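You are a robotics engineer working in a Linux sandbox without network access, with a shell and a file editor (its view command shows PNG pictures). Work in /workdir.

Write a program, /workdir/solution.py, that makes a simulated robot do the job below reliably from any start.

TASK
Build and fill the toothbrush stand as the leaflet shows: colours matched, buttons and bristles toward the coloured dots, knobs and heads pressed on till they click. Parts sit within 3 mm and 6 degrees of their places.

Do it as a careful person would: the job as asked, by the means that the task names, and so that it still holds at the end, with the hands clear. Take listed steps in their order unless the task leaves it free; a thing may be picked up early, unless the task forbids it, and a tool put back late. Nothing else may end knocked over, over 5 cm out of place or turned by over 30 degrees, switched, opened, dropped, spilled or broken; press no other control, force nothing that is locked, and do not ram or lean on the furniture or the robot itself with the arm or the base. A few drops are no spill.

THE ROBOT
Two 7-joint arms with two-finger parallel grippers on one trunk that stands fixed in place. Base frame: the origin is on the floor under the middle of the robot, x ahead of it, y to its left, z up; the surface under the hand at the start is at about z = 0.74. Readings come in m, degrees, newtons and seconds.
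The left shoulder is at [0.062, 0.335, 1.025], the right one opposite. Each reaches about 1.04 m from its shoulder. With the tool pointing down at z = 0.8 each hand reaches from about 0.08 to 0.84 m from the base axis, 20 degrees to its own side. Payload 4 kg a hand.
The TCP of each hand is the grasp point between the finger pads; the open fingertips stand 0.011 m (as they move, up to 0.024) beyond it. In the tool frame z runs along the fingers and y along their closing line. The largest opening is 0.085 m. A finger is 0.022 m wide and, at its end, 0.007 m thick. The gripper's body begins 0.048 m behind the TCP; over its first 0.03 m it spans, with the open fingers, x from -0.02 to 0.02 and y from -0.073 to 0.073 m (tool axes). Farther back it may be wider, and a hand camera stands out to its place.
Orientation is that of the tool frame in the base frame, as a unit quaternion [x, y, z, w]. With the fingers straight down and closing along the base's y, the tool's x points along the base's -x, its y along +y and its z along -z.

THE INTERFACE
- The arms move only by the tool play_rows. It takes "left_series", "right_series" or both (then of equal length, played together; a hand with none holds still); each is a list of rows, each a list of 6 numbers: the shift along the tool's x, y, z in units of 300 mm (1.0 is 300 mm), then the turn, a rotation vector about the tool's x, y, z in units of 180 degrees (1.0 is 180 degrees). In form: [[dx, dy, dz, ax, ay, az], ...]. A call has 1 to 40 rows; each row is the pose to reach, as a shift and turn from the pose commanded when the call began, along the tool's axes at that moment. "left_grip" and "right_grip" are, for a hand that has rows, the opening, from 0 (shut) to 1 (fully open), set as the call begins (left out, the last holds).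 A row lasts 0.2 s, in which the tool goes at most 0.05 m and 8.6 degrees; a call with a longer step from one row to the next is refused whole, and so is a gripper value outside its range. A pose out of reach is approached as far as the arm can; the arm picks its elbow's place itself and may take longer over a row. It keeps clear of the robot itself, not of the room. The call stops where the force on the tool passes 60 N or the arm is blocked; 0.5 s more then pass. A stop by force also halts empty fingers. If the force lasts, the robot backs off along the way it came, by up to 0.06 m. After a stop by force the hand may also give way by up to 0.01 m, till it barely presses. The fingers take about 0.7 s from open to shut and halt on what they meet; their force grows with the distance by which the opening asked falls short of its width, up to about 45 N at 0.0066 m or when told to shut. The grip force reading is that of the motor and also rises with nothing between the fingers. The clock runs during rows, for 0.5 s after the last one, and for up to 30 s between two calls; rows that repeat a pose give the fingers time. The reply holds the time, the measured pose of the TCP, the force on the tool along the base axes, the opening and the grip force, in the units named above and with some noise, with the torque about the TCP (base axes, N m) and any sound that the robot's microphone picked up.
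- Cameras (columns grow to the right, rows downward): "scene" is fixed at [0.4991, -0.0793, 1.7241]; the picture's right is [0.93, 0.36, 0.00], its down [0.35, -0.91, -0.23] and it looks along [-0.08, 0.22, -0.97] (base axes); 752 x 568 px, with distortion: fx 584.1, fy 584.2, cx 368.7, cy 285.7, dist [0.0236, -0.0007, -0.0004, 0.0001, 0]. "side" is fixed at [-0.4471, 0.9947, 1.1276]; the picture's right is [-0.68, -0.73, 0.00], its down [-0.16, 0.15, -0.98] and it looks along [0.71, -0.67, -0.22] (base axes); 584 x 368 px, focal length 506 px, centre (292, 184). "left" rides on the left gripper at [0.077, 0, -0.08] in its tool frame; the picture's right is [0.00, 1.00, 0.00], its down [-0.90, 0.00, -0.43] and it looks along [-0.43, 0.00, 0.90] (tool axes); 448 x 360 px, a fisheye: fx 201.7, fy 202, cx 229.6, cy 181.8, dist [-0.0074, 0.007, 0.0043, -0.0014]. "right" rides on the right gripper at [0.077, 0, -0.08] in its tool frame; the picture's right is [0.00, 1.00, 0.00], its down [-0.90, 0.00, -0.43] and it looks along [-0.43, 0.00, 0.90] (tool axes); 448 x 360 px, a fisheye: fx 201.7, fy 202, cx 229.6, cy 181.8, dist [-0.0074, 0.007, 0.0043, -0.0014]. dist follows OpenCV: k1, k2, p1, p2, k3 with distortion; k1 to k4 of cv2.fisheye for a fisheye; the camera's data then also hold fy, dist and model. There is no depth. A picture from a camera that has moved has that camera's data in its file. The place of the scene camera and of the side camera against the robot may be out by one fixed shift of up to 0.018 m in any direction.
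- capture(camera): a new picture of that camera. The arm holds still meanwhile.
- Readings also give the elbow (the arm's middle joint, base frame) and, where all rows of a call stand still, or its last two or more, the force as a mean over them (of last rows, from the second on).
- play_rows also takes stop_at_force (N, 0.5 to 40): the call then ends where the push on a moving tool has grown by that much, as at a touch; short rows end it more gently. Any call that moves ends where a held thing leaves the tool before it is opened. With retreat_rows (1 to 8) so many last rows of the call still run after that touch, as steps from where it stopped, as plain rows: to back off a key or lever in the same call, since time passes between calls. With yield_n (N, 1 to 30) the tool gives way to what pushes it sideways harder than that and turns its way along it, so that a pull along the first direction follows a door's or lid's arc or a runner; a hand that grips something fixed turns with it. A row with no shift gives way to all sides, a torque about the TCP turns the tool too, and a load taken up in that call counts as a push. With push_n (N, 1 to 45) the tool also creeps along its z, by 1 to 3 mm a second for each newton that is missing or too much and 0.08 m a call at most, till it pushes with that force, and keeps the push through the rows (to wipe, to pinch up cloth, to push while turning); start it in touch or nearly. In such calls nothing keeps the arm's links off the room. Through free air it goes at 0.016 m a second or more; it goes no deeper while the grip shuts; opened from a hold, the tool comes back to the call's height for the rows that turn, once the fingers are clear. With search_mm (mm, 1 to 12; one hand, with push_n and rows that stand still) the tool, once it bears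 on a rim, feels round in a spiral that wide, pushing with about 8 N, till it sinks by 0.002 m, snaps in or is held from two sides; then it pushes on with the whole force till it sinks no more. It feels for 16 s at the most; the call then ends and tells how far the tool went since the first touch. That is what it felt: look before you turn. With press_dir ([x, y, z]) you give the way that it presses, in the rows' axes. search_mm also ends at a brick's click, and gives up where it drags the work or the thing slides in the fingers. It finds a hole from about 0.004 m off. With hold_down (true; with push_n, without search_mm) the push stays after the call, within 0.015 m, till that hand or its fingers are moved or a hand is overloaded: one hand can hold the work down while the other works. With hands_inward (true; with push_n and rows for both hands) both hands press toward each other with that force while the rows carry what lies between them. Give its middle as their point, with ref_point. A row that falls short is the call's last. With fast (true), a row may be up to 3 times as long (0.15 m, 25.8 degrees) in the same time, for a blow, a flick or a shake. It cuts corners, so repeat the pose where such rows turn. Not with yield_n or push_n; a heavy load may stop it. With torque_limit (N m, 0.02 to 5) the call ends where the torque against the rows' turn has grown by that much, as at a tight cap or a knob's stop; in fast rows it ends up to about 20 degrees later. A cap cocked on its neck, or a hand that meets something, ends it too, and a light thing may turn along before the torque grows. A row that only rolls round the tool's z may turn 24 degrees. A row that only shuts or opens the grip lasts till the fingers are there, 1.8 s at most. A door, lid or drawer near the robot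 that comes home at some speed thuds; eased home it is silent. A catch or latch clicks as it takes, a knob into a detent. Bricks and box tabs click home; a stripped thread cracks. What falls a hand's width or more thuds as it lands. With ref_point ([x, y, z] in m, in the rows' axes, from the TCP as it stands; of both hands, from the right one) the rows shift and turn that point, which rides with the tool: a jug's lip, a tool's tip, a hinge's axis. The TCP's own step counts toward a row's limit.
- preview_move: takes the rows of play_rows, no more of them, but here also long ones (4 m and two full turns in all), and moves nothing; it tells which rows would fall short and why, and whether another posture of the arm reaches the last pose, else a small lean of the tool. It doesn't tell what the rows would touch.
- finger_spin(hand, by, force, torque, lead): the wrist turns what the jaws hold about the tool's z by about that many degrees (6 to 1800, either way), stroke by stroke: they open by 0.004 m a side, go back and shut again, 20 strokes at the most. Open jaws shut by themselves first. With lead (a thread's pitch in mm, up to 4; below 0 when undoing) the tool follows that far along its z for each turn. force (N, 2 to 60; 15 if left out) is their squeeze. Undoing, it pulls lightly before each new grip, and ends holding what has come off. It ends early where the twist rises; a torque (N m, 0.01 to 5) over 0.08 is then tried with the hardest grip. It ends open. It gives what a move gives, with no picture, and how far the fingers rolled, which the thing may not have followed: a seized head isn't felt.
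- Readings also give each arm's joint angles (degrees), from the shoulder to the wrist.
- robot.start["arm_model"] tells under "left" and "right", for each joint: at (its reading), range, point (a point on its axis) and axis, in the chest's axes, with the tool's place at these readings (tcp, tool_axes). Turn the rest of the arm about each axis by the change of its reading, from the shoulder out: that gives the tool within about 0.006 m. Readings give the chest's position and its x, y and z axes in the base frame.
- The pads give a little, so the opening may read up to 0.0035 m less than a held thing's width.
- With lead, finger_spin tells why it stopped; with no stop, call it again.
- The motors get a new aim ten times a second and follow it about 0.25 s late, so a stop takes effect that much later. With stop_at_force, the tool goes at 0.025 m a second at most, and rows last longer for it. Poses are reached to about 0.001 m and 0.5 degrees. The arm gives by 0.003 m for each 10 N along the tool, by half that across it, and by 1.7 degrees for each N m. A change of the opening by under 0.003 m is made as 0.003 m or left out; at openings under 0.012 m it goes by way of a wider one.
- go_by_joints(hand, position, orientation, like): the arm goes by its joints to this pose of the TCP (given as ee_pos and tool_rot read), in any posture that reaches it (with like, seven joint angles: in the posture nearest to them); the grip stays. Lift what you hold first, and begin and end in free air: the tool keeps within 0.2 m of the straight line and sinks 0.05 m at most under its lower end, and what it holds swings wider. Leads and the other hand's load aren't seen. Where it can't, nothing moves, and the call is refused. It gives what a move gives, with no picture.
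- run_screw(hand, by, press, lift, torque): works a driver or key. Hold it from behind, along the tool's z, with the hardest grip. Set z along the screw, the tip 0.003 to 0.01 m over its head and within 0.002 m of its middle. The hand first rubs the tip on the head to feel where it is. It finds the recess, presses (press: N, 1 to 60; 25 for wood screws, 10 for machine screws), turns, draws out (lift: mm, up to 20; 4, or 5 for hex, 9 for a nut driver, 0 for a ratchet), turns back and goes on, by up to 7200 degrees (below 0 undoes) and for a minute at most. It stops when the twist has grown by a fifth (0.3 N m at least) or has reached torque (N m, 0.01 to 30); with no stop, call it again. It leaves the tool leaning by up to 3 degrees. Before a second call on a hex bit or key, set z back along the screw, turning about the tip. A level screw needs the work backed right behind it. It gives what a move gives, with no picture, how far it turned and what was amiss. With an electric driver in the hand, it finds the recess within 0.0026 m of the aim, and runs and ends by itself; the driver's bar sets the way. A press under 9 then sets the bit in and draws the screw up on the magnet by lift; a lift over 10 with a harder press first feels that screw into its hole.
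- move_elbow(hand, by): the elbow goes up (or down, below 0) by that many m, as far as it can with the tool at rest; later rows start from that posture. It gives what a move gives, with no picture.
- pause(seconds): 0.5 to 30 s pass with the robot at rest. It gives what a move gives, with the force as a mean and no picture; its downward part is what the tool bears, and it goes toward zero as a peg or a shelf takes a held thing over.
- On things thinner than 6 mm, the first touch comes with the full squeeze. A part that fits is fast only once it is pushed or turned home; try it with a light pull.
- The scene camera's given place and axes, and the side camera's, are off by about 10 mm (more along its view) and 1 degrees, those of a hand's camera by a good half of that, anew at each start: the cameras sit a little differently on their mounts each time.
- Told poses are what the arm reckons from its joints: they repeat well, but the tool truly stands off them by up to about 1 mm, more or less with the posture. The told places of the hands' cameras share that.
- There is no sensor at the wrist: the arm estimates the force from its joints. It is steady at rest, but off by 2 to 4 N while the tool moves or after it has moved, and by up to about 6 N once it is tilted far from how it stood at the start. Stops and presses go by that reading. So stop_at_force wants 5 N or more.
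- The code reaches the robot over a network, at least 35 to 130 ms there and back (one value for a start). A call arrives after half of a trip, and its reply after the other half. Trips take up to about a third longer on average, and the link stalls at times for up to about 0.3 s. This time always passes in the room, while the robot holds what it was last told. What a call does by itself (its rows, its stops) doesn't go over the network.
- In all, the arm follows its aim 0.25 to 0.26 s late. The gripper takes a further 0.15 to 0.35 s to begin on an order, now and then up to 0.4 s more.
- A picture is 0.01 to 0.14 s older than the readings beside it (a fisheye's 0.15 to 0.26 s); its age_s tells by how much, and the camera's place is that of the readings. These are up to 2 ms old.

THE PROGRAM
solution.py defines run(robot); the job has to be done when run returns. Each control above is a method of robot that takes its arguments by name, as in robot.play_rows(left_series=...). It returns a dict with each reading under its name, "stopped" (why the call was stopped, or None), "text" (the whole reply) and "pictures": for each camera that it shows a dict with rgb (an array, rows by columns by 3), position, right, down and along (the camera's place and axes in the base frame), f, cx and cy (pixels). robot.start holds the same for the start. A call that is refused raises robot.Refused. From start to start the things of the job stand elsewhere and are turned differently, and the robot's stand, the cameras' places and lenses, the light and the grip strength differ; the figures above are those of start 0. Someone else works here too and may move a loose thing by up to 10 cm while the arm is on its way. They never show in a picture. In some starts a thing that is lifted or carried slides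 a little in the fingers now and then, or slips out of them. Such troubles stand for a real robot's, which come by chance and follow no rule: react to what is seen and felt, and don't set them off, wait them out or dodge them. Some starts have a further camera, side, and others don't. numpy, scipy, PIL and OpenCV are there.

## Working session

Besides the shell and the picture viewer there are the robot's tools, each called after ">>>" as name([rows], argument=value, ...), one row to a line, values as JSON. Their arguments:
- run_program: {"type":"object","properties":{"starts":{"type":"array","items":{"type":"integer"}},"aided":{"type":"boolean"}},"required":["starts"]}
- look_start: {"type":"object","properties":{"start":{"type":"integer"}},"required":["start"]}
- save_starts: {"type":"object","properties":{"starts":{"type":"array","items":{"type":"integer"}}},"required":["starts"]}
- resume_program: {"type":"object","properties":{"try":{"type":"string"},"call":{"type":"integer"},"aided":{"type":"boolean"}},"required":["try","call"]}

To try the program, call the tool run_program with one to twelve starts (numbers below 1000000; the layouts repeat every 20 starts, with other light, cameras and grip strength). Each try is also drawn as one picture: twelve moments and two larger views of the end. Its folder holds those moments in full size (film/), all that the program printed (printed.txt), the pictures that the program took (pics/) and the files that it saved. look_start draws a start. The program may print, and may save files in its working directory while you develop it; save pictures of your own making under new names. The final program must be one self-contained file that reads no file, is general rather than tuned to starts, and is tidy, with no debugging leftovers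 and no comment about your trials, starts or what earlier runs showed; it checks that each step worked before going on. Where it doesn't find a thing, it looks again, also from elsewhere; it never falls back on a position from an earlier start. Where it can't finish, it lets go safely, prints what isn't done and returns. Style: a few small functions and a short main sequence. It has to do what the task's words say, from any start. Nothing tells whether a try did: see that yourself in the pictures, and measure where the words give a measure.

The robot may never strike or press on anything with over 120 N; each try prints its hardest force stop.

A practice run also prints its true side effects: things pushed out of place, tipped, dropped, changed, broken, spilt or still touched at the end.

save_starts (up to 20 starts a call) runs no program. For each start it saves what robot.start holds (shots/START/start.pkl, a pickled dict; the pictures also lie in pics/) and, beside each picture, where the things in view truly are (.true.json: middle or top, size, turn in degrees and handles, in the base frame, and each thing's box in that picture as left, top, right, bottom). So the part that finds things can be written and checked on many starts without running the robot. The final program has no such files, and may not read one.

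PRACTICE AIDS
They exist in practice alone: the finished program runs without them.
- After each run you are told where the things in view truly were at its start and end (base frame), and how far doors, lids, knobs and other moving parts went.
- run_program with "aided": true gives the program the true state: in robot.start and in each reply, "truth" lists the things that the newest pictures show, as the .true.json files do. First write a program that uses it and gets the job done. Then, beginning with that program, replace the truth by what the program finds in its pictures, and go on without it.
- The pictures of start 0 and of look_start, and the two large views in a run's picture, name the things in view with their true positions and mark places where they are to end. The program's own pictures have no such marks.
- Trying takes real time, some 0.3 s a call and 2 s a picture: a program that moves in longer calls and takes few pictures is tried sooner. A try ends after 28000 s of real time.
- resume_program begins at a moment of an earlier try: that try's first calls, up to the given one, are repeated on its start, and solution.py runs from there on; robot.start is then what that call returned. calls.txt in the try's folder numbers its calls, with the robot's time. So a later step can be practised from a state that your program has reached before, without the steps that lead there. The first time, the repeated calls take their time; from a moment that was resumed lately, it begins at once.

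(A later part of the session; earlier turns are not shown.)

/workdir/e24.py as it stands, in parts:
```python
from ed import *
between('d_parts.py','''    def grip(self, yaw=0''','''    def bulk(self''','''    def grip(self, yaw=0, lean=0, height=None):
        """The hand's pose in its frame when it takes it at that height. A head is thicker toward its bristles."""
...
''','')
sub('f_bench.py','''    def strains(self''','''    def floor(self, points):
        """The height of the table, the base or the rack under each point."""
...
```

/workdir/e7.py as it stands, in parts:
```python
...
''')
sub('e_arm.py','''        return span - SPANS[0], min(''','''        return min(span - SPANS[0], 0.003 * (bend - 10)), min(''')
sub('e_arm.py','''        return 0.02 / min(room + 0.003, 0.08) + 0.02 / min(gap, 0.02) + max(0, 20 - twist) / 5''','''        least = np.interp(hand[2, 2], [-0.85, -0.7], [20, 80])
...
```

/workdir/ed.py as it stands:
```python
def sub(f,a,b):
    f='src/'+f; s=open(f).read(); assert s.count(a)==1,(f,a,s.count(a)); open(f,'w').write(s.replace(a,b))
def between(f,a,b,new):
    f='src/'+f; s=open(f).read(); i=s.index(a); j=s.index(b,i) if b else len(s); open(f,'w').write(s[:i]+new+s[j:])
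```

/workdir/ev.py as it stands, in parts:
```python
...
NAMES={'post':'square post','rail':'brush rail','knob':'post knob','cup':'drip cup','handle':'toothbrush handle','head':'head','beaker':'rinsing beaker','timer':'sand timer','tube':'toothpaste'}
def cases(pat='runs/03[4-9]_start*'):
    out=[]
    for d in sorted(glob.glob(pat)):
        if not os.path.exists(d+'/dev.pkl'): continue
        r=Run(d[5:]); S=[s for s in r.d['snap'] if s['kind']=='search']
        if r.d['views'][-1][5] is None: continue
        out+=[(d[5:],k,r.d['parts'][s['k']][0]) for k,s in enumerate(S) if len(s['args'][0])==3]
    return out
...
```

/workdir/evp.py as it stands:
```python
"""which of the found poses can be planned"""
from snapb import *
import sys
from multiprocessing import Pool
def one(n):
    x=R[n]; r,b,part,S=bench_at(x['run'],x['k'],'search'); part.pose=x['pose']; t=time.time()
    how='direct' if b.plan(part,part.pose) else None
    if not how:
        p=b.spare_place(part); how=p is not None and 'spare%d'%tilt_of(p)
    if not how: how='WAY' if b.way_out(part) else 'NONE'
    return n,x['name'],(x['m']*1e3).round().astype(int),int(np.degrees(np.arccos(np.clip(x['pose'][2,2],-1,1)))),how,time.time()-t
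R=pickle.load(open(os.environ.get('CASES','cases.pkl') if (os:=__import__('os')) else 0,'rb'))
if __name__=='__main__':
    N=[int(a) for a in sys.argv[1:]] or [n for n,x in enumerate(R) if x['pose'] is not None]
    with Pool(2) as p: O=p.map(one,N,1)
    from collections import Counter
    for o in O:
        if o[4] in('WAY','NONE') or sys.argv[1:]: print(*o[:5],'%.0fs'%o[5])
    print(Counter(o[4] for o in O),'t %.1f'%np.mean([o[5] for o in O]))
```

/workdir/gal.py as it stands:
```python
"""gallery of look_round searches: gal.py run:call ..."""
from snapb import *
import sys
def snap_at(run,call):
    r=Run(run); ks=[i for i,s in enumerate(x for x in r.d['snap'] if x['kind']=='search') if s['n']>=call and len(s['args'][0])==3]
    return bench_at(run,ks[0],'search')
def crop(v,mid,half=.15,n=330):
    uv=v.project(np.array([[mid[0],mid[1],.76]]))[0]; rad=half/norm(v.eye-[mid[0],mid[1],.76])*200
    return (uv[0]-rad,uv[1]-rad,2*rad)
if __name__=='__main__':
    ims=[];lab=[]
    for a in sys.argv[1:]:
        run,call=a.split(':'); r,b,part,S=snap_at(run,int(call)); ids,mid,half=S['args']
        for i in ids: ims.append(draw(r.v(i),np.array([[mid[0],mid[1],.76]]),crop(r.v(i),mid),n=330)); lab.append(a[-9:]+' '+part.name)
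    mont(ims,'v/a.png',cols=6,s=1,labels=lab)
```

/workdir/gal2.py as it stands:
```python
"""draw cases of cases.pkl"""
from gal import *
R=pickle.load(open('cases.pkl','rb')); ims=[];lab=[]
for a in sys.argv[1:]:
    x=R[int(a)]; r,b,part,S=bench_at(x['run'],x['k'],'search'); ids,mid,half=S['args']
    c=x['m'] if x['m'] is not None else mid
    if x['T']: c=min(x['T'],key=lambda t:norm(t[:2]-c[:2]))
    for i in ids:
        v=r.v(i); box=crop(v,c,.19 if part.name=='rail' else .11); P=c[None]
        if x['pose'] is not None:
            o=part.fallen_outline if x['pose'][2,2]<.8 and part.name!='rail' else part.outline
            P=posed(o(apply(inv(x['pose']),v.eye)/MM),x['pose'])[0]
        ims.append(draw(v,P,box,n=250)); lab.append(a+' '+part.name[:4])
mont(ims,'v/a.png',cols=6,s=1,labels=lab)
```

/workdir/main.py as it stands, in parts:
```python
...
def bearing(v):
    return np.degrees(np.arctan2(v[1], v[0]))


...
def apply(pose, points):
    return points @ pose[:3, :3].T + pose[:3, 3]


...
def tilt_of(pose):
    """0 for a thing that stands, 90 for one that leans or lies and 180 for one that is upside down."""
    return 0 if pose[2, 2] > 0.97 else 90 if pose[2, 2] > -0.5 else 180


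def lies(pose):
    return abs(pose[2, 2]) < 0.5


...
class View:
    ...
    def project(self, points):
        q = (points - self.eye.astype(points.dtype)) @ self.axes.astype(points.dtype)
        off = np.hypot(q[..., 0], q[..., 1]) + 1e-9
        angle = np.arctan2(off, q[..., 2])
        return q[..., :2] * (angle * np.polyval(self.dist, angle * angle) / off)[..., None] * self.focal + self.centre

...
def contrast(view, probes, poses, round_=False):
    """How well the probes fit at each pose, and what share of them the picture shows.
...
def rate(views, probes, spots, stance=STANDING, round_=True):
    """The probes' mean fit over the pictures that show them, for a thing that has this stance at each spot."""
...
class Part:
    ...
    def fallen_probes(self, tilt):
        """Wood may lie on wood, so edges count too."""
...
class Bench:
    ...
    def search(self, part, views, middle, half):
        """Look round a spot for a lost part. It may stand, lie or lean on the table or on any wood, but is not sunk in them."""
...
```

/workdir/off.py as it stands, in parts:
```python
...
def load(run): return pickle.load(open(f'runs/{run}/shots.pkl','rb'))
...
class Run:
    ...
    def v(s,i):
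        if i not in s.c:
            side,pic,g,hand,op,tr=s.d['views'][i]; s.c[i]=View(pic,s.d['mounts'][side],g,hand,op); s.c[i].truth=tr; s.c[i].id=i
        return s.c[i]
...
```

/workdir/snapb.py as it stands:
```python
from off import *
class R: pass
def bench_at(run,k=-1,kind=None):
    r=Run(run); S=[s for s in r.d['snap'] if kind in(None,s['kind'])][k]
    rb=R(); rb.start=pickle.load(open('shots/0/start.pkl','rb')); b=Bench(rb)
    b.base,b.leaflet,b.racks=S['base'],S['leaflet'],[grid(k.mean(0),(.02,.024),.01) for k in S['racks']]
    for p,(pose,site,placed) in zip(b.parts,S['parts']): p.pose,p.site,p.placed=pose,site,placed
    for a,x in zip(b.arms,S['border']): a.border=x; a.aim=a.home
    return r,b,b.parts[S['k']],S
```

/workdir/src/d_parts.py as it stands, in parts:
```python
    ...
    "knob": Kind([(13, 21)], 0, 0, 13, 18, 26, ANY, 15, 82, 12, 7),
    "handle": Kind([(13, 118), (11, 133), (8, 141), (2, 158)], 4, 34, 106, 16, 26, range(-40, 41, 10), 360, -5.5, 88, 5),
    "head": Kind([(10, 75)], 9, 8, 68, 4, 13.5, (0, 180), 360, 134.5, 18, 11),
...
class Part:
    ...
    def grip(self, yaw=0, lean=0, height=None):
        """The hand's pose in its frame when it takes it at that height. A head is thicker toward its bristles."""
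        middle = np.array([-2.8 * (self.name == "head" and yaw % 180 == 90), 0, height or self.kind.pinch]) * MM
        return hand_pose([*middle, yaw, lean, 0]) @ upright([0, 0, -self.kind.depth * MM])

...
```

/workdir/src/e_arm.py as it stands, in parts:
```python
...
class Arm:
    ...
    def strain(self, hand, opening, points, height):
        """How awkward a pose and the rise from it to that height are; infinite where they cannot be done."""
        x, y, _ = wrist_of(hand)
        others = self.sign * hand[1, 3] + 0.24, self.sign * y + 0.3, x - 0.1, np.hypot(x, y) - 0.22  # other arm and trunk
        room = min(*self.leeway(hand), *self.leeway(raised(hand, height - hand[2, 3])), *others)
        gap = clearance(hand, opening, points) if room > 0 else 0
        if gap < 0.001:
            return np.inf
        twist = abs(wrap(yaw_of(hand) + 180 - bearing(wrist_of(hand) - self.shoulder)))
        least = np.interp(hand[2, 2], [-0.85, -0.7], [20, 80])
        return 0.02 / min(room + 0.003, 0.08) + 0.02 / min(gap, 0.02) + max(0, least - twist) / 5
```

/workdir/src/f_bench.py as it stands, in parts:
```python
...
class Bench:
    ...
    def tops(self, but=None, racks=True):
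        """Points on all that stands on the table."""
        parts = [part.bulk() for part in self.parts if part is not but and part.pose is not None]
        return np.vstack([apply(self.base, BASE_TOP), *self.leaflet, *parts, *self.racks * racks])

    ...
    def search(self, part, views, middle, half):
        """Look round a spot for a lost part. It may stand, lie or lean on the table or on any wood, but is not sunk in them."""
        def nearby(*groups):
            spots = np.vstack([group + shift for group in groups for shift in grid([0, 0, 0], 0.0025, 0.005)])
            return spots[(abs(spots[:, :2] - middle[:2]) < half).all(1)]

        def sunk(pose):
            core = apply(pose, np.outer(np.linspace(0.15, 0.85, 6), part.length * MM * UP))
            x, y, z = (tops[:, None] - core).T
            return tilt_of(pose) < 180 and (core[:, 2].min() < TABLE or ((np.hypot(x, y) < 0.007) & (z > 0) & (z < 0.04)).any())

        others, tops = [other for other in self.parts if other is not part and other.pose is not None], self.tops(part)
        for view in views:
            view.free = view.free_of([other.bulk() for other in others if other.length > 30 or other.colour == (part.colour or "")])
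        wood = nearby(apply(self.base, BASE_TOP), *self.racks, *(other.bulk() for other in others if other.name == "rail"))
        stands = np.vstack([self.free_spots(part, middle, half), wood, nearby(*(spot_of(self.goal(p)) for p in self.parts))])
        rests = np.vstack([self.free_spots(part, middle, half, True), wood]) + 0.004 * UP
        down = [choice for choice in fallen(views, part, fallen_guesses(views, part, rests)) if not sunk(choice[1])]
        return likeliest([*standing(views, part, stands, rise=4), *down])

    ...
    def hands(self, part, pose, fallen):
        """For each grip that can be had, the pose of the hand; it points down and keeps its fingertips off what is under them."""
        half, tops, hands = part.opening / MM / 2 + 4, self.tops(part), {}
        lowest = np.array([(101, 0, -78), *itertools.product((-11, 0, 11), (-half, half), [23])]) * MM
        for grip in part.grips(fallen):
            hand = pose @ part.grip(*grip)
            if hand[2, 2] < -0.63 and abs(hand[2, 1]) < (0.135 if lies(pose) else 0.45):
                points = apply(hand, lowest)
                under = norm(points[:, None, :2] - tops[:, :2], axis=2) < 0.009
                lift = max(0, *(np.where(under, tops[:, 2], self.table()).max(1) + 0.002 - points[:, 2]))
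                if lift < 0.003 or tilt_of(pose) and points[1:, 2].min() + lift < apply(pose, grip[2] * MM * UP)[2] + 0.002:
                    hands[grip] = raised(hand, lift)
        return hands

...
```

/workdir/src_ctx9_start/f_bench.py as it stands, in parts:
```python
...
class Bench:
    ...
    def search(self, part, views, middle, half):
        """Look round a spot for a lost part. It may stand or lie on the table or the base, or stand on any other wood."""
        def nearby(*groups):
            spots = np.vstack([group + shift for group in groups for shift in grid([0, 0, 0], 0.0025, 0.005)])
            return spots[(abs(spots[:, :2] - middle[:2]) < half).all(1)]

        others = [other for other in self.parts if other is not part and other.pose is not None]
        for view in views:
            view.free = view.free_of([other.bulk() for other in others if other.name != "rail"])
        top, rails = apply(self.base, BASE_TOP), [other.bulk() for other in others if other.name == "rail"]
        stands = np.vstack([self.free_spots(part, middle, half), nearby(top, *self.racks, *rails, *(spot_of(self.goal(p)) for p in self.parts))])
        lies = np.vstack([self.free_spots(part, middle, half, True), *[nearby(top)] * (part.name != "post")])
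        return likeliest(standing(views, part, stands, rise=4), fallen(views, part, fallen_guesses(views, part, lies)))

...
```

>>> run_program(starts=[84,85,86,87], aided=true)

```text
start 84: the program ran to its end; ended at 832 s after 489 calls; force stops 0; side effects: tb timer is still touched; picture: runs/037_start84/film.png
truly, at the start (base frame, m): square post middle [0.405, -0.209, 0.796], turned -90.0 degrees; square post middle [0.405, -0.271, 0.796], turned -90.0 degrees; brush rail middle [0.275, -0.075, 0.745], turned 84.0 degrees; blue drip cup middle [0.58, 0.267, 0.751], turned -39.0 degrees; blue toothbrush handle middle [0.5, 0.263, 0.824], turned -78.0 degrees; green drip cup middle [0.408, 0.319, 0.751], turned 22.0 degrees; green toothbrush handle middle [0.5, 0.379, 0.824], turned -115.0 degrees; red drip cup middle [0.269, 0.382, 0.751], turned 128.0 degrees; red toothbrush handle middle [0.5, 0.205, 0.824], turned -60.0 degrees; purple drip cup middle [0.326, 0.281, 0.751], turned -142.0 degrees; purple toothbrush handle middle [0.5, 0.321, 0.824], turned -98.0 degrees; rinsing beaker middle [0.698, 0.284, 0.776], turned -103.0 degrees; mint toothpaste middle [0.393, -0.356, 0.795], turned -32.0 degrees; sand timer middle [0.261, -0.308, 0.78], turned -116.0 degrees; post knob middle [0.541, -0.139, 0.75], turned 144.0 degrees; post knob middle [0.581, -0.353, 0.75], turned -134.0 degrees
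truly, at the end (base frame, m): square post middle [0.358, -0.167, 0.765], turned -175.0 degrees; square post middle [0.405, -0.271, 0.796], turned -90.0 degrees; brush rail middle [0.275, -0.075, 0.745], turned 84.0 degrees; blue drip cup middle [0.58, 0.267, 0.751], turned -39.0 degrees; blue toothbrush handle middle [0.371, 0.225, 0.753], turned 17.0 degrees; green drip cup middle [0.403, 0.333, 0.751], turned 26.0 degrees; green toothbrush handle middle [0.272, 0.376, 0.753], turned -160.0 degrees; red drip cup middle [0.238, 0.371, 0.751], turned 122.0 degrees; red toothbrush handle middle [0.613, 0.139, 0.753], turned -144.0 degrees; purple drip cup middle [0.318, 0.279, 0.751], turned -141.0 degrees; purple toothbrush handle middle [0.5, 0.321, 0.824], turned -97.0 degrees; rinsing beaker middle [0.755, 0.194, 0.766], turned -144.0 degrees; mint toothpaste middle [0.461, -0.297, 0.751], turned 164.0 degrees; sand timer middle [0.191, -0.329, 0.755], turned -64.0 degrees; post knob middle [0.541, -0.139, 0.75], turned 144.0 degrees; post knob middle [0.581, -0.353, 0.75], turned -134.0 degrees
cpu 81 clock 832 placed 0 [363 -216 743]/90 [363 -215 745]/90 [577 194 771]/90 [566 205 753]/90 None [347 302 753]/90 [347 302 754]/90 [500 -161 745]/90 [499 -160 750]/90 [447 9 766]/90 [447 10 771]/90 [565 -251 744]/90 [564 -252 747]/90 [736 225 765]/90 [736 225 764]/90 [153 -348 753]/90 [226 -314 753]/90 [446 -350 755]/90 [446 -349 755]/90

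start 85: the program ran to its end; ended at 811 s after 480 calls; force stops 0; side effects: none; picture: runs/037_start85/film.png
truly, at the start (base frame, m): square post middle [0.405, -0.259, 0.796], turned -90.0 degrees; square post middle [0.405, -0.321, 0.796], turned -90.0 degrees; brush rail middle [0.292, -0.009, 0.745], turned -84.0 degrees; blue drip cup middle [0.262, 0.18, 0.751], turned -125.0 degrees; blue toothbrush handle middle [0.5, 0.213, 0.824], turned -78.0 degrees; green drip cup middle [0.593, 0.265, 0.751], turned -147.0 degrees; green toothbrush handle middle [0.5, 0.329, 0.824], turned -115.0 degrees; red drip cup middle [0.33, 0.256, 0.751], turned 80.0 degrees; red toothbrush handle middle [0.5, 0.155, 0.824], turned -60.0 degrees; purple drip cup middle [0.53, 0.423, 0.751], turned -177.0 degrees; purple toothbrush handle middle [0.5, 0.271, 0.824], turned -98.0 degrees; rinsing beaker middle [0.366, 0.372, 0.776], turned -70.0 degrees; mint toothpaste middle [0.601, -0.426, 0.795], turned -60.0 degrees; sand timer middle [0.338, -0.361, 0.78], turned -82.0 degrees; post knob middle [0.56, -0.251, 0.75], turned -64.0 degrees; post knob middle [0.26, -0.278, 0.75], turned -74.0 degrees
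truly, at the end (base frame, m): square post middle [0.359, -0.314, 0.751], turned -177.0 degrees; square post middle [0.405, -0.328, 0.796], turned -90.0 degrees; brush rail middle [0.291, -0.009, 0.745], turned -83.0 degrees; blue drip cup middle [0.262, 0.18, 0.751], turned -125.0 degrees; blue toothbrush handle middle [0.314, 0.091, 0.761], turned -70.0 degrees; green drip cup middle [0.593, 0.265, 0.751], turned -147.0 degrees; green toothbrush handle middle [0.391, 0.299, 0.753], turned -149.0 degrees; red drip cup middle [0.33, 0.256, 0.751], turned 80.0 degrees; red toothbrush handle middle [0.642, 0.165, 0.753], turned -35.0 degrees; purple drip cup middle [0.53, 0.423, 0.751], turned -177.0 degrees; purple toothbrush handle middle [0.5, 0.271, 0.824], turned -98.0 degrees; rinsing beaker middle [0.426, 0.387, 0.766], turned -84.0 degrees; mint toothpaste middle [0.635, -0.34, 0.751], turned -19.0 degrees; sand timer middle [0.315, -0.415, 0.755], turned 139.0 degrees; post knob middle [0.56, -0.251, 0.75], turned -64.0 degrees; post knob middle [0.26, -0.278, 0.75], turned -74.0 degrees
cpu 81 clock 811 placed 0 [356 -262 749]/90 [596 99 752]/90 [596 99 753]/90 [433 229 752]/90 [433 230 752]/90 [382 132 751]/90 [382 131 752]/90 [478 -307 747]/90 [477 -307 748]/90 [505 -349 748]/0 [504 -349 749]/0 [462 -221 745]/90 [462 -222 747]/90 [390 384 764]/90 [288 -444 753]/90 [341 -384 754]/90 [618 -390 754]/90 [618 -391 757]/90

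start 86: the program ran to its end; ended at 817 s after 481 calls; force stops 0; side effects: tb beaker is still touched; picture: runs/037_start86/film.png
truly, at the start (base frame, m): square post middle [0.405, -0.209, 0.796], turned -90.0 degrees; square post middle [0.405, -0.271, 0.796], turned -90.0 degrees; brush rail middle [0.261, 0.069, 0.745], turned -97.0 degrees; blue drip cup middle [0.273, 0.438, 0.751], turned 162.0 degrees; blue toothbrush handle middle [0.5, 0.263, 0.824], turned -78.0 degrees; green drip cup middle [0.642, 0.367, 0.751], turned -62.0 degrees; green toothbrush handle middle [0.5, 0.379, 0.824], turned -115.0 degrees; red drip cup middle [0.567, 0.102, 0.751], turned -148.0 degrees; red toothbrush handle middle [0.5, 0.205, 0.824], turned -60.0 degrees; purple drip cup middle [0.569, 0.222, 0.751], turned -54.0 degrees; purple toothbrush handle middle [0.5, 0.321, 0.824], turned -98.0 degrees; rinsing beaker middle [0.346, 0.346, 0.776], turned -77.0 degrees; mint toothpaste middle [0.26, -0.44, 0.795], turned -45.0 degrees; sand timer middle [0.284, -0.26, 0.78], turned -96.0 degrees; post knob middle [0.35, -0.293, 0.75], turned 108.0 degrees; post knob middle [0.581, -0.281, 0.75], turned -140.0 degrees
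truly, at the end (base frame, m): square post middle [0.319, -0.192, 0.751], turned 141.0 degrees; square post middle [0.405, -0.271, 0.796], turned -90.0 degrees; brush rail middle [0.255, 0.06, 0.745], turned -95.0 degrees; blue drip cup middle [0.226, 0.448, 0.751], turned 159.0 degrees; blue toothbrush handle middle [0.382, 0.24, 0.753], turned 147.0 degrees; green drip cup middle [0.642, 0.367, 0.751], turned -62.0 degrees; green toothbrush handle middle [0.271, 0.489, 0.753], turned 165.0 degrees; red drip cup middle [0.567, 0.102, 0.751], turned -148.0 degrees; red toothbrush handle middle [0.512, 0.203, 0.846], turned -74.0 degrees; purple drip cup middle [0.569, 0.222, 0.751], turned -54.0 degrees; purple toothbrush handle middle [0.5, 0.321, 0.824], turned -98.0 degrees; rinsing beaker middle [0.15, 0.352, 0.766], turned -44.0 degrees; mint toothpaste middle [0.269, -0.443, 0.795], turned -45.0 degrees; sand timer middle [0.322, -0.223, 0.755], turned 107.0 degrees; post knob middle [0.35, -0.293, 0.75], turned 108.0 degrees; post knob middle [0.581, -0.281, 0.75], turned -140.0 degrees
cpu 77 clock 817 placed 0 [364 -166 750]/90 [513 203 777]/0 [512 203 776]/0 [264 491 731]/90 [257 437 753]/90 [419 313 752]/90 [419 312 753]/90 [546 -78 746]/90 [545 -79 748]/90 [465 -359 753]/90 [466 -360 752]/90 [548 -213 749]/90 [176 378 764]/90 [176 377 764]/90 [354 -209 767]/90 [355 -210 764]/90 [269 -443 742]/0 [269 -443 741]/0

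start 87: the program ran to its end; ended at 792 s after 473 calls; force stops 0; side effects: none; picture: runs/037_start87/film.png
truly, at the start (base frame, m): square post middle [0.505, -0.109, 0.796], turned -90.0 degrees; square post middle [0.505, -0.171, 0.796], turned -90.0 degrees; brush rail middle [0.352, 0.088, 0.745], turned -85.0 degrees; blue drip cup middle [0.772, 0.398, 0.751], turned 141.0 degrees; blue toothbrush handle middle [0.6, 0.363, 0.824], turned -78.0 degrees; green drip cup middle [0.513, 0.517, 0.751], turned 34.0 degrees; green toothbrush handle middle [0.6, 0.479, 0.824], turned -115.0 degrees; red drip cup middle [0.533, 0.421, 0.751], turned -6.0 degrees; red toothbrush handle middle [0.6, 0.305, 0.824], turned -60.0 degrees; purple drip cup middle [0.458, 0.339, 0.751], turned 91.0 degrees; purple toothbrush handle middle [0.6, 0.421, 0.824], turned -98.0 degrees; rinsing beaker middle [0.407, 0.466, 0.776], turned -144.0 degrees; mint toothpaste middle [0.423, -0.238, 0.795], turned 39.0 degrees; sand timer middle [0.427, -0.162, 0.78], turned 62.0 degrees; post knob middle [0.34, -0.134, 0.75], turned 23.0 degrees; post knob middle [0.425, -0.097, 0.75], turned 89.0 degrees
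truly, at the end (base frame, m): square post middle [0.469, -0.137, 0.751], turned -85.0 degrees; square post middle [0.505, -0.171, 0.796], turned -90.0 degrees; brush rail middle [0.352, 0.088, 0.745], turned -85.0 degrees; blue drip cup middle [0.836, 0.375, 0.751], turned 151.0 degrees; blue toothbrush handle middle [0.792, 0.358, 0.753], turned -23.0 degrees; green drip cup middle [0.513, 0.517, 0.751], turned 34.0 degrees; green toothbrush handle middle [0.6, 0.479, 0.824], turned -135.0 degrees; red drip cup middle [0.533, 0.421, 0.751], turned -6.0 degrees; red toothbrush handle middle [0.588, 0.319, 0.846], turned -48.0 degrees; purple drip cup middle [0.458, 0.339, 0.751], turned 91.0 degrees; purple toothbrush handle middle [0.6, 0.421, 0.824], turned -98.0 degrees; rinsing beaker middle [0.38, 0.262, 0.766], turned -94.0 degrees; mint toothpaste middle [0.326, -0.158, 0.751], turned -48.0 degrees; sand timer middle [0.393, -0.268, 0.755], turned 107.0 degrees; post knob middle [0.316, -0.119, 0.75], turned 1.0 degrees; post knob middle [0.425, -0.097, 0.75], turned 89.0 degrees
cpu 78 clock 792 placed 0 [448 -87 749]/90 [449 -86 750]/90 [586 318 766]/0 [586 318 777]/0 [599 477 744]/0 [758 283 754]/90 [758 282 754]/90 [601 -63 749]/90 [601 -63 748]/90 [562 -196 749]/90 [562 -196 747]/90 [565 61 763]/90 [564 61 760]/90 [414 259 765]/90 [396 -156 757]/90 [395 -157 757]/90 [345 -126 754]/90 None
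```

```bash
cd /workdir && sed -i "s/def cases(pat='runs\/03\[4-9\]_start\*')/def cases(pat=os.environ.get('PAT','runs\/03[4-9]_start*'))/" ev.py && PAT='runs/037_start*' HALF=.2 OMP_NUM_THREADS=1 python ev.py; OMP_NUM_THREADS=1 python evp.py
```

```text
1 84 2 handle BAD true [613 139 753] found (array([616, 158, 829]), 42)  3s
4 84 8 head BAD true [] found (array([ 502, -124,  747]), 87) far 2s
5 84 10 head BAD true [] found (array([446,  47, 762]), 95) far 2s
6 84 12 head BAD true [] found (array([ 592, -225,  745]), 87) far 2s
14 85 8 head BAD true [] found (array([ 442, -300,  756]), 76) far 2s
15 85 10 head BAD true [] found (array([ 505, -349,  786]), 0) far 1s
16 85 12 head BAD true [] found (array([ 499, -220,  746]), 87) far 2s
21 86 2 handle BAD true [512 203 846] found (array([513, 203, 856]), 0)  1s
22 86 4 handle BAD true [271 489 753] found (array([295, 527, 794]), 37) far 2s
24 86 8 head BAD true [] found (array([540, -41, 749]), 85) far 2s
25 86 10 head BAD true [] found (array([ 464, -322,  750]), 94) far 2s
26 86 12 head BAD true [] found (array([ 567, -180,  748]), 91) far 2s
28 86 16 timer BAD true [ 322 -223  755] found (array([ 316, -220,  766]), 92)  2s
34 87 8 head BAD true [] found (array([628, -37, 752]), 86) far 2s
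35 87 10 head BAD true [] found (array([ 525, -201,  751]), 86) far 3s
36 87 12 head BAD true [] found (array([534,  82, 766]), 85) far 2s
38 87 16 timer BAD true [ 374 -169  755] found (array([ 429, -134,  752]), 96)  2s
39 87 18 tube BAD true [ 326 -158  751] found (array([ 399, -135,  751]), 93)  2s
ok 21 bad 18 miss 0 out 1 mean t 2.0
4 head [ 502 -124  747] 87 NONE 15s
10 post [ 358 -314  749] 90 NONE 15s
16 head [ 499 -220  746] 87 NONE 11s
30 post [ 452 -139  749] 90 WAY 13s
33 handle [790 355 755] 89 NONE 15s
Counter({'spare90': 19, 'spare0': 10, 'direct': 5, 'NONE': 4, 'WAY': 1}) t 4.7
```

```bash
cd /workdir && python gal2.py 1 22 21 28 38 39 4 16 10 33 14 5
```

```text
(no output)
```

View /workdir/v/a.png

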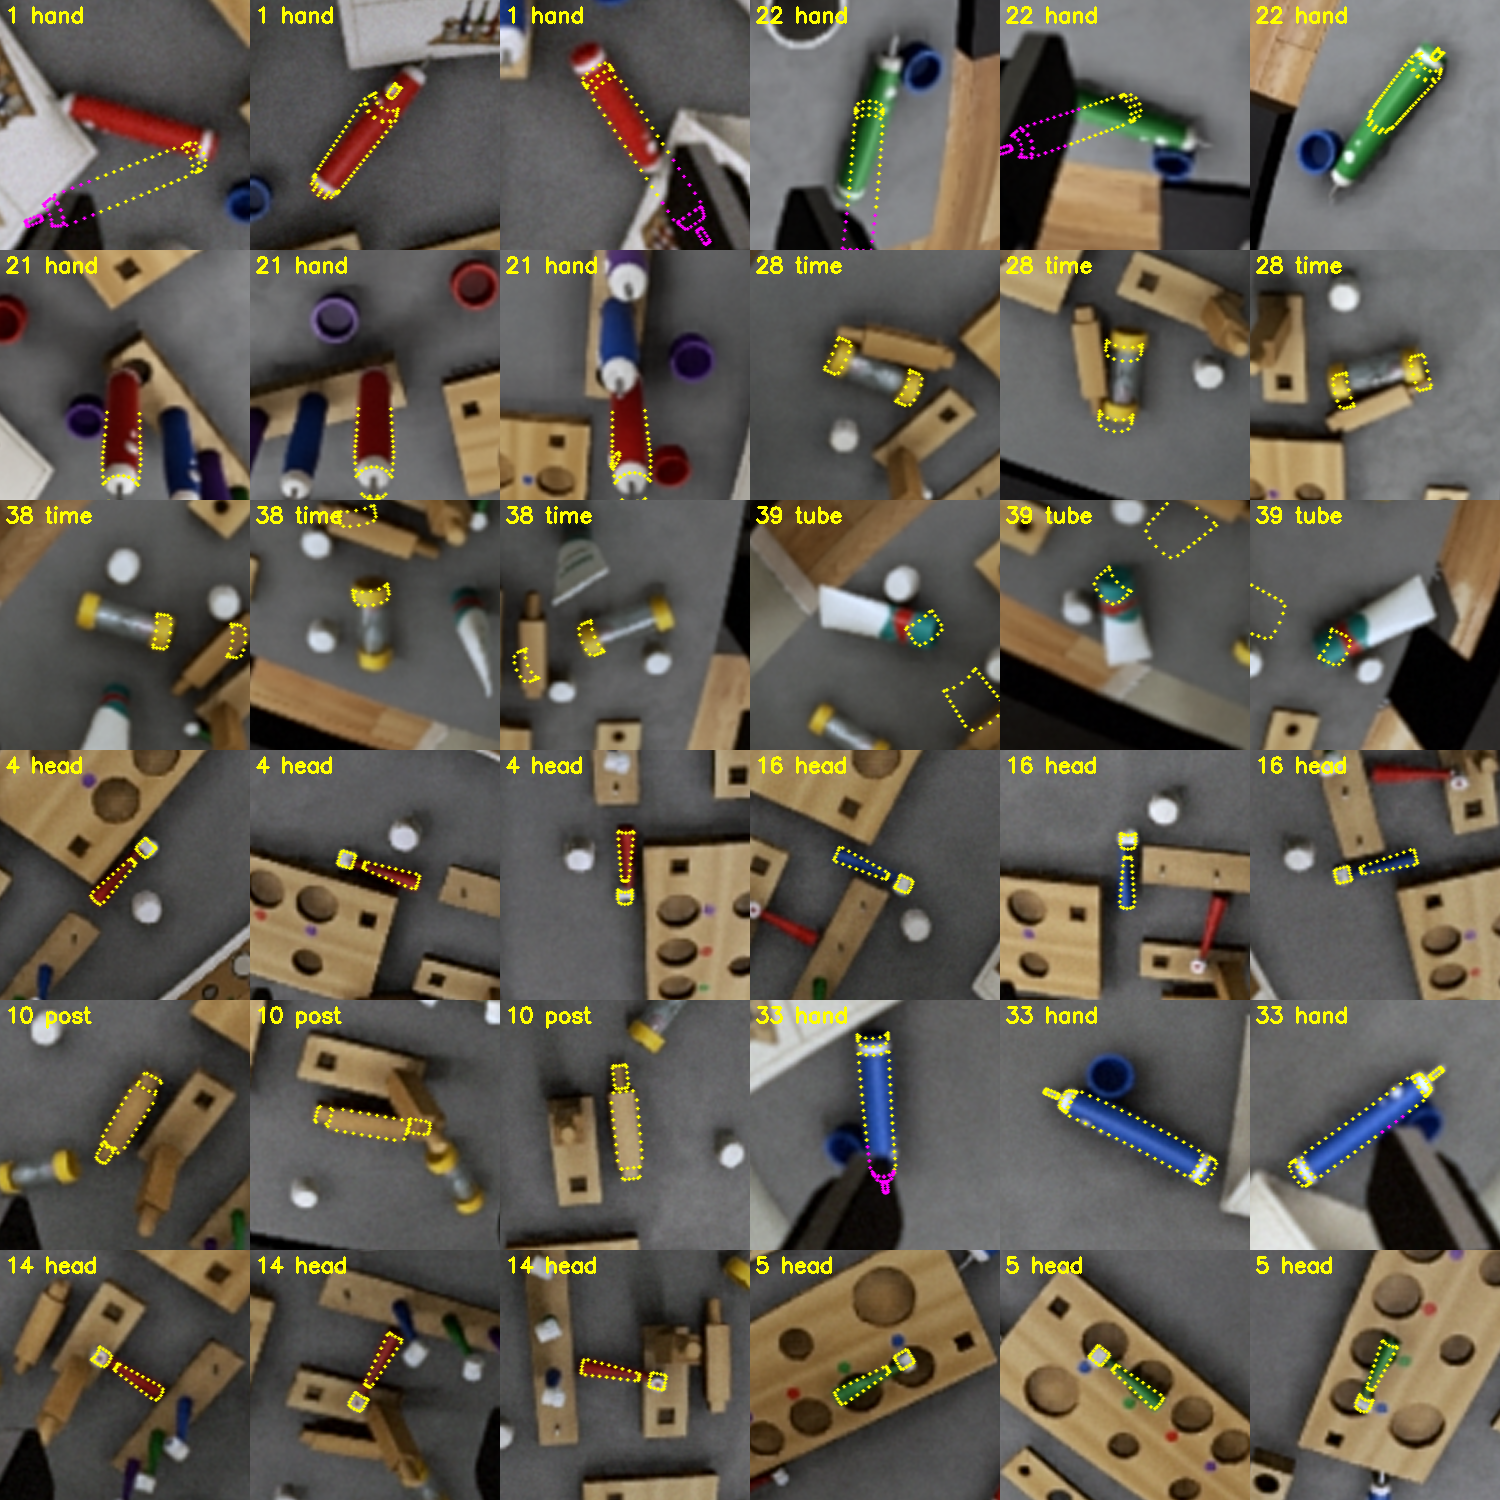

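```bash
cd /workdir && PAT='runs/03[47]_start*' HALF=.2 OMP_NUM_THREADS=1 python ev.py cup post rail knob handle beaker timer tube | cut -c1-130; python - <<'E'
from ed import *
sub('d_parts.py','(2, 158)], 4, 34,','(2, 158)], 4, 26,')
sub('f_bench.py','''            x, y, z = (tops[:, None] - core).T''','''            x, y, z = (wood[:, None] - core).T''')
sub('f_bench.py','''        others, tops = [other for other in self.parts if other is not part and other.pose is not None], self.tops(part)
''','''        others = [other for other in self.parts if other is not part and other.pose is not None]
''')
sub('f_bench.py','''            if hand[2, 2] < -0.63 and abs(hand[2, 1]) < (0.135 if lies(pose) else 0.45):''','''            if hand[2, 2] < -0.63 and abs(hand[2, 1]) < (0.3 if lies(pose) else 0.45):''')
sub('f_bench.py','''                if lift < 0.003 or tilt_of(pose) and points[1:, 2].min() + lift < apply(pose, grip[2] * MM * UP)[2] + 0.002:''',
'''                tips = points[1:, 2].reshape(3, 2).min(0).mean() + lift
                if lift < 0.003 or tilt_of(pose) and tips < apply(pose, grip[2] * MM * UP)[2] + 0.002:''')
sub('e_arm.py','+ max(0, least - twist) / 5','+ max(0, least - twist) / 5 + 8 * abs(hand[2, 1])')
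E
PAT='runs/03[47]_start*' HALF=.2 OMP_NUM_THREADS=1 python ev.py cup post rail knob handle beaker timer tube | cut -c1-130
```

```text
11 71 3 knob BAD true [438 -81 758] found (array([438, -81, 767]), 0)  1s
19 72 2 rail BAD true [] found (array([336, -13, 744]), 0) far 4s
20 72 3 knob BAD true [] found (array([ 507, -200,  750]), 175) far 1s
21 72 4 handle BAD true [] found (array([688, -78, 753]), 89) far 2s
22 72 5 handle BAD true [] found (array([457, 418, 754]), 88) far 2s
23 72 8 beaker BAD true [] found (array([445, 188, 765]), 87) far 2s
24 72 9 timer BAD true [] found (array([444, -60, 767]), 103) far 2s
43 75 5 handle BAD true [469 264 753] found (array([485, 216, 813]), 25) far 1s
45 75 9 timer BAD true [ 538 -217  767] found (array([ 533, -210,  774]), 114)  2s
50 76 3 knob MISS true [414 -36 796] found None  0s
66 84 2 handle BAD true [613 139 753] found (array([616, 158, 829]), 42)  3s
80 86 2 handle BAD true [512 203 846] found (array([513, 203, 856]), 0)  1s
81 86 4 handle BAD true [271 489 753] found (array([295, 527, 794]), 37) far 2s
84 86 16 timer BAD true [ 322 -223  755] found (array([ 316, -220,  766]), 92)  2s
91 87 16 timer BAD true [ 374 -169  755] found (array([ 429, -134,  752]), 96)  2s
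92 87 18 tube BAD true [ 326 -158  751] found (array([ 399, -135,  751]), 93)  2s
ok 72 bad 15 miss 1 out 5 mean t 2.3
11 71 3 knob BAD true [438 -81 758] found (array([438, -81, 767]), 0)  2s
19 72 2 rail BAD true [] found (array([336, -13, 744]), 0) far 4s
20 72 3 knob BAD true [] found (array([ 507, -200,  750]), 175) far 1s
21 72 4 handle BAD true [] found (array([688, -78, 753]), 89) far 3s
22 72 5 handle BAD true [] found (array([457, 418, 754]), 88) far 2s
23 72 8 beaker BAD true [] found (array([445, 188, 765]), 87) far 2s
24 72 9 timer BAD true [] found (array([444, -60, 767]), 103) far 2s
43 75 5 handle BAD true [469 264 753] found (array([485, 216, 813]), 25) far 1s
45 75 9 timer BAD true [ 538 -217  767] found (array([ 533, -210,  774]), 114)  2s
50 76 3 knob MISS true [414 -36 796] found None  0s
57 77 1 post BAD true [ 608 -220  751] found (array([358, -56, 811]), 17)  5s
66 84 2 handle BAD true [613 139 753] found (array([616, 158, 829]), 42)  3s
80 86 2 handle BAD true [512 203 846] found (array([513, 203, 856]), 0)  1s
81 86 4 handle BAD true [271 489 753] found (array([295, 527, 794]), 37) far 2s
84 86 16 timer BAD true [ 322 -223  755] found (array([ 316, -220,  766]), 92)  2s
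91 87 16 timer BAD true [ 374 -169  755] found (array([ 429, -134,  752]), 96)  2s
ok 72 bad 15 miss 1 out 5 mean t 2.4
```

```bash
cd /workdir && cat > t67.py <<'E'
from snapb import *
import sys
R=pickle.load(open('cases.pkl','rb'))
F=main.fallen
def fallen(views,part,guesses):
    out=[]
    for g in guesses:
        c=list(F(views,part,[g])); mid=lambda p:(apply(p,part.length/2*MM*UP)*1e3).round()
        sc=rate(views,part.fallen_probes(tilt_of(g)),ORIGIN,g,part.name not in('post','rail'))[0]
        per=[tuple(np.round(np.ravel(contrast(v,part.fallen_probes(tilt_of(g)),g[None],part.name not in('post','rail'))),2).tolist()) for v in views]
        if c and c[0][0]>.6 or norm(mid(g)*1e-3-T)<.02: print('   guess',mid(g),'tilt %.0f head %.0f sc %.2f'%(np.degrees(np.arccos(g[2,2])),bearing(g[:3,2]),sc),per,[(round(m,2),mid(p)) for m,p in c])
        out+=c
    return out
main.fallen=fallen
for a in sys.argv[1:]:
    x=R[int(a)]; r,b,part,S=bench_at(x['run'],x['k'],'search'); ids,mid,half=S['args']; T=x['T'][0]; print(a,part,(T*1e3).round(),'mid',(mid*1e3).round())
    b.search(part,[r.v(i) for i in ids],mid,.2)
E
python t67.py 43 66 81 91 57 84
```

```text
43 green handle [469. 264. 753.] mid [ 556.    6. 1006.]
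   guess [483. 216. 808.] tilt 26 head 34 sc 0.43 [(0.18, 0.4), (0.24, 0.4), (0.44, 1.0)] [(np.float64(0.67), array([485., 216., 813.]))]
66 red handle [613. 139. 753.] mid [ 499.  202. 1070.]
   guess [604. 152. 757.] tilt 83 head 126 sc 0.37 [(0.37, 1.0), (0.4, 1.0), (0.41, 1.0)] []
   guess [611. 142. 761.] tilt 83 head -54 sc 0.38 [(0.41, 1.0), (0.41, 1.0), (0.38, 0.93)] []
   guess [616. 157. 832.] tilt 42 head -42 sc 0.39 [(0.04, 0.43), (0.51, 1.0), (0.26, 0.47)] [(np.float64(0.68), array([616., 158., 829.]))]
81 green handle [271. 489. 753.] mid [ 498.  380. 1050.]
   guess [306. 541. 823.] tilt 23 head 33 sc 0.40 [(0.09, 0.37), (0.02, 0.17), (0.58, 1.0)] [(np.float64(0.65), array([308., 542., 825.]))]
   guess [298. 526. 802.] tilt 38 head 52 sc 0.38 [(0.14, 0.43), (0.07, 0.4), (0.57, 1.0)] [(np.float64(0.66), array([295., 527., 794.]))]
91 timer [ 374. -169.  755.] mid [ 426. -160.  740.]
   guess [ 427. -133.  748.] tilt 107 head 35 sc 0.63 [(0.33, 0.4), (0.29, 0.4), (0.25, 0.4)] [(np.float64(0.97), array([ 428., -138.,  748.]))]
   guess [ 372. -160.  765.] tilt 95 head 30 sc 0.62 [(0.73, 1.0), (0.63, 1.0), (0.62, 1.0)] [(np.float64(0.68), array([ 370., -163.,  765.]))]
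   guess [ 374. -160.  768.] tilt 90 head 28 sc 0.64 [(0.75, 1.0), (0.64, 1.0), (0.66, 1.0)] [(np.float64(0.69), array([ 371., -163.,  767.]))]
   guess [ 427. -130.  754.] tilt 97 head 36 sc 0.62 [(0.34, 0.4), (0.3, 0.4), (0.22, 0.4)] [(np.float64(0.99), array([ 429., -134.,  752.]))]
   guess [ 368. -165.  764.] tilt 80 head -156 sc 0.66 [(0.7, 1.0), (0.78, 1.0), (0.64, 1.0)] [(np.float64(0.92), array([ 369., -165.,  764.]))]
   guess [ 368. -164.  763.] tilt 80 head -155 sc 0.66 [(0.71, 1.0), (0.78, 1.0), (0.61, 1.0)] [(np.float64(0.92), array([ 369., -165.,  764.]))]
   guess [ 367. -165.  763.] tilt 85 head -156 sc 0.66 [(0.69, 1.0), (0.82, 1.0), (0.59, 1.0)] [(np.float64(0.91), array([ 370., -166.,  763.]))]
   guess [ 372. -160.  776.] tilt 59 head -162 sc 0.45 [(0.63, 1.0), (0.54, 1.0), (0.27, 1.0)] [(np.float64(0.65), array([ 370., -161.,  775.]))]
   guess [ 369. -164.  765.] tilt 84 head -162 sc 0.56 [(0.57, 1.0), (0.67, 1.0), (0.57, 1.0)] [(np.float64(0.9), array([ 369., -165.,  766.]))]
57 post [ 608. -220.  751.] mid [ 555. -179.  946.]
   guess [ 610. -220.  749.] tilt 90 head -3 sc 0.77 [(0.76, 1.0), (0.85, 1.0), (0.63, 0.74)] [(np.float64(1.19), array([ 609., -220.,  749.]))]
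   guess [ 609. -219.  752.] tilt 90 head -3 sc 0.76 [(0.76, 1.0), (0.86, 1.0), (0.67, 0.79)] [(np.float64(1.19), array([ 609., -220.,  749.]))]
   guess [ 610. -220.  749.] tilt 90 head -3 sc 0.76 [(0.76, 1.0), (0.85, 1.0), (0.63, 0.74)] [(np.float64(1.19), array([ 609., -220.,  749.]))]
   guess [ 603. -220.  749.] tilt 95 head -180 sc 0.66 [(0.7, 1.0), (0.8, 1.0), (0.52, 0.84)] [(np.float64(0.95), array([ 599., -219.,  750.]))]
   guess [ 602. -219.  749.] tilt 95 head -180 sc 0.67 [(0.71, 1.0), (0.8, 1.0), (0.52, 0.84)] [(np.float64(0.94), array([ 599., -219.,  750.]))]
   guess [ 601. -219.  749.] tilt 90 head 178 sc 0.66 [(0.67, 1.0), (0.77, 1.0), (0.53, 0.79)] [(np.float64(0.93), array([ 599., -219.,  750.]))]
   guess [ 603. -220.  749.] tilt 95 head 179 sc 0.66 [(0.7, 1.0), (0.77, 1.0), (0.54, 0.84)] [(np.float64(0.94), array([ 599., -219.,  750.]))]
   guess [ 609. -220.  749.] tilt 90 head -3 sc 0.77 [(0.76, 1.0), (0.86, 1.0), (0.64, 0.74)] [(np.float64(1.17), array([ 609., -220.,  749.]))]
   guess [ 609. -219.  752.] tilt 90 head -3 sc 0.76 [(0.76, 1.0), (0.86, 1.0), (0.67, 0.79)] [(np.float64(1.19), array([ 609., -220.,  749.]))]
   guess [ 609. -220.  749.] tilt 90 head -3 sc 0.77 [(0.76, 1.0), (0.85, 1.0), (0.64, 0.74)] [(np.float64(1.19), array([ 609., -220.,  749.]))]
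   guess [356. -58. 816.] tilt 13 head 9 sc 0.59 [(0.71, 1.0), (0.0, 0.0), (0.0, 0.0)] [(np.float64(0.7), array([358., -56., 811.]))]
84 timer [ 322. -223.  755.] mid [ 300. -231.  971.]
   guess [ 323. -216.  766.] tilt 90 head 18 sc 0.79 [(0.69, 0.73), (0.56, 0.67), (0.32, 0.4)] [(np.float64(0.76), array([ 327., -218.,  768.]))]
   guess [ 323. -217.  766.] tilt 90 head 22 sc 0.76 [(0.67, 0.73), (0.58, 0.73), (0.3, 0.4)] [(np.float64(0.8), array([ 319., -217.,  760.]))]
   guess [ 323. -216.  766.] tilt 90 head 18 sc 0.79 [(0.69, 0.73), (0.57, 0.67), (0.32, 0.4)] []
   guess [ 388. -207.  762.] tilt 100 head 6 sc 0.50 [(0.52, 1.0), (0.46, 0.93), (0.45, 0.73)] [(np.float64(0.69), array([ 386., -207.,  760.]))]
   guess [ 320. -213.  753.] tilt 114 head -179 sc 0.69 [(0.3, 0.4), (0.36, 0.4), (0.3, 0.4)] [(np.float64(0.85), array([ 322., -211.,  752.]))]
   guess [ 321. -212.  754.] tilt 114 head -176 sc 0.71 [(0.31, 0.4), (0.25, 0.27), (0.34, 0.4)] [(np.float64(0.82), array([ 321., -213.,  756.]))]
   guess [ 315. -220.  764.] tilt 95 head -163 sc 0.79 [(0.67, 0.8), (0.7, 0.73), (0.38, 0.47)] [(np.float64(0.88), array([ 315., -220.,  766.]))]
   guess [ 320. -213.  754.] tilt 114 head -177 sc 0.71 [(0.32, 0.4), (0.24, 0.27), (0.34, 0.4)] [(np.float64(0.82), array([ 321., -212.,  755.]))]
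   guess [ 315. -221.  764.] tilt 95 head -163 sc 0.78 [(0.65, 0.8), (0.69, 0.73), (0.37, 0.47)] [(np.float64(0.89), array([ 316., -220.,  766.]))]
   guess [ 315. -221.  764.] tilt 95 head -160 sc 0.74 [(0.6, 0.73), (0.64, 0.73), (0.35, 0.47)] [(np.float64(0.91), array([ 316., -220.,  766.]))]
   guess [ 388. -209.  754.] tilt 107 head 1 sc 0.51 [(0.52, 1.0), (0.46, 0.93), (0.44, 0.67)] [(np.float64(0.68), array([ 386., -207.,  760.]))]
   guess [ 388. -210.  757.] tilt 102 head 0 sc 0.51 [(0.53, 1.0), (0.47, 0.93), (0.42, 0.67)] [(np.float64(0.68), array([ 386., -207.,  760.]))]
   guess [ 382. -241.  766.] tilt 90 head -52 sc 0.47 [(0.17, 0.4), (0.34, 0.6), (0.27, 0.47)] [(np.float64(0.67), array([ 381., -243.,  766.]))]
   guess [ 312. -215.  789.] tilt 55 head 28 sc 0.51 [(0.64, 0.87), (0.18, 0.47), (0.1, 0.27)] [(np.float64(0.64), array([ 315., -212.,  788.]))]
   guess [ 315. -214.  785.] tilt 62 head 46 sc 0.52 [(0.56, 0.73), (0.25, 0.4), (0.09, 0.4)] [(np.float64(0.68), array([ 316., -212.,  787.]))]
   guess [ 320. -218.  768.] tilt 84 head 18 sc 0.74 [(0.72, 0.87), (0.57, 0.73), (0.32, 0.4)] [(np.float64(0.91), array([ 320., -219.,  767.]))]
   guess [ 320. -218.  768.] tilt 84 head -170 sc 0.64 [(0.53, 0.87), (0.64, 0.73), (0.19, 0.33)] [(np.float64(0.83), array([ 319., -220.,  765.]))]
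```

```bash
cd /workdir && python - <<'E'
from ed import *
sub('f_bench.py','((np.hypot(x, y) < 0.007) & (z > 0) & (z < 0.04)).any())','((np.hypot(x, y) < 0.004) & (z > 0.002) & (z < 0.04)).any())')
E
python - <<'E'
from snapb import *
R=pickle.load(open('cases.pkl','rb')); x=R[66]; r,b,part,S=bench_at(x['run'],x['k']+1,'search'); ids,mid,half=S['args']
V=[r.v(i) for i in ids]; p=b.search(part,V,mid,half); print(p)
for v in V:
    P=part.fallen_probes(90); print([round(float(contrast(v,[q],p[None],True)[0][0]),1) for q in P])
    c=v.project(apply(p,np.array([[0,0,.06]])))[0].astype(int); print('   ',v.rgb[c[1],c[0]],cv2.cvtColor(v.rgb[c[1]:c[1]+1,c[0]:c[0]+1]+4,cv2.COLOR_RGB2HSV))
E
```

```text
[[ 0.    0.81  0.59  0.57]
 [-0.01  0.59 -0.81  0.2 ]
 [-1.   -0.    0.01  0.75]
 [ 0.    0.    0.    1.  ]]
[0.3, 0.9, 0.3, 0.6, 0.1, 0.8, 0.0, 0.5, 0.4, 1.0, 0.0, 1.0, 0.7, 1.0, 0.8, 1.0, 1.0, 0.0, 0.0, -0.3, 0.6, 0.4, 0.8, 0.6, 0.1, -0.4, 0.2, -0.5, -0.5, -0.5]
    [160.12  34.11  29.51] [[[  2.11   0.8  164.12]]]
[0.8, 0.6, 0.8, 0.4, 0.4, 0.4, 0.5, 0.2, 1.0, 0.4, 0.4, 1.0, 0.9, 1.0, 0.8, 0.8, 0.4, -0.2, 0.7, 0.0, 1.0, 0.4, 1.0, 1.0, 0.0, -0.0, 0.0, -0.5, -0.5, -0.5]
    [144.56  32.16  26.11] [[[  3.07   0.8  148.56]]]
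[0.2, -0.1, 0.9, 0.0, 0.7, 0.0, 0.5, 0.0, 1.0, 0.5, -0.5, 0.5, 0.9, 0.7, 0.8, 0.6, 1.0, 1.0, 0.0, 0.0, 0.0, 0.0, 0.0, -0.4, 0.3, 0.1, -0.0, -0.2, 0.2, -0.5]
    [165.61  31.19  24.97] [[[  2.65   0.83 169.61]]]
[1.0, 0.7, 1.0, 0.6, 0.9, 0.7, 0.8, 0.1, 1.0, 0.9, 0.0, 1.0, 0.9, 1.0, 1.0, 1.0, 1.0, 0.0, 0.0, 0.0, 0.5, 0.0, 0.0, 0.0, 0.0, -0.0, 0.0, -0.5, -0.5, -0.5]
    [145.48  27.29  20.43] [[[  3.29   0.84 149.48]]]
[0.9, 1.0, 0.8, 1.0, 1.0, 1.0, 0.8, 0.9, 1.0, 1.0, 0.7, 1.0, -0.1, 0.0, -0.0, 0.1, -0.5, -0.5, 1.0, 0.2, 1.0, 0.4, 1.0, 1.0, 0.3, 0.0, 0.0, -0.5, 0.0, -0.5]
    [171.1   62.38  61.29] [[[  0.59   0.63 175.1 ]]]
[1.0, 1.0, 0.8, 0.9, 0.6, 1.0, 0.1, 0.9, 0.9, 1.0, 0.3, 1.0, 1.0, 1.0, 0.9, 0.9, 0.6, -0.1, 0.2, 0.2, 0.8, 1.0, 0.8, 0.8, 0.0, -0.0, 0.0, -0.5, -0.5, -0.5]
    [172.93  43.86  38.59] [[[  2.35   0.76 176.93]]]
```

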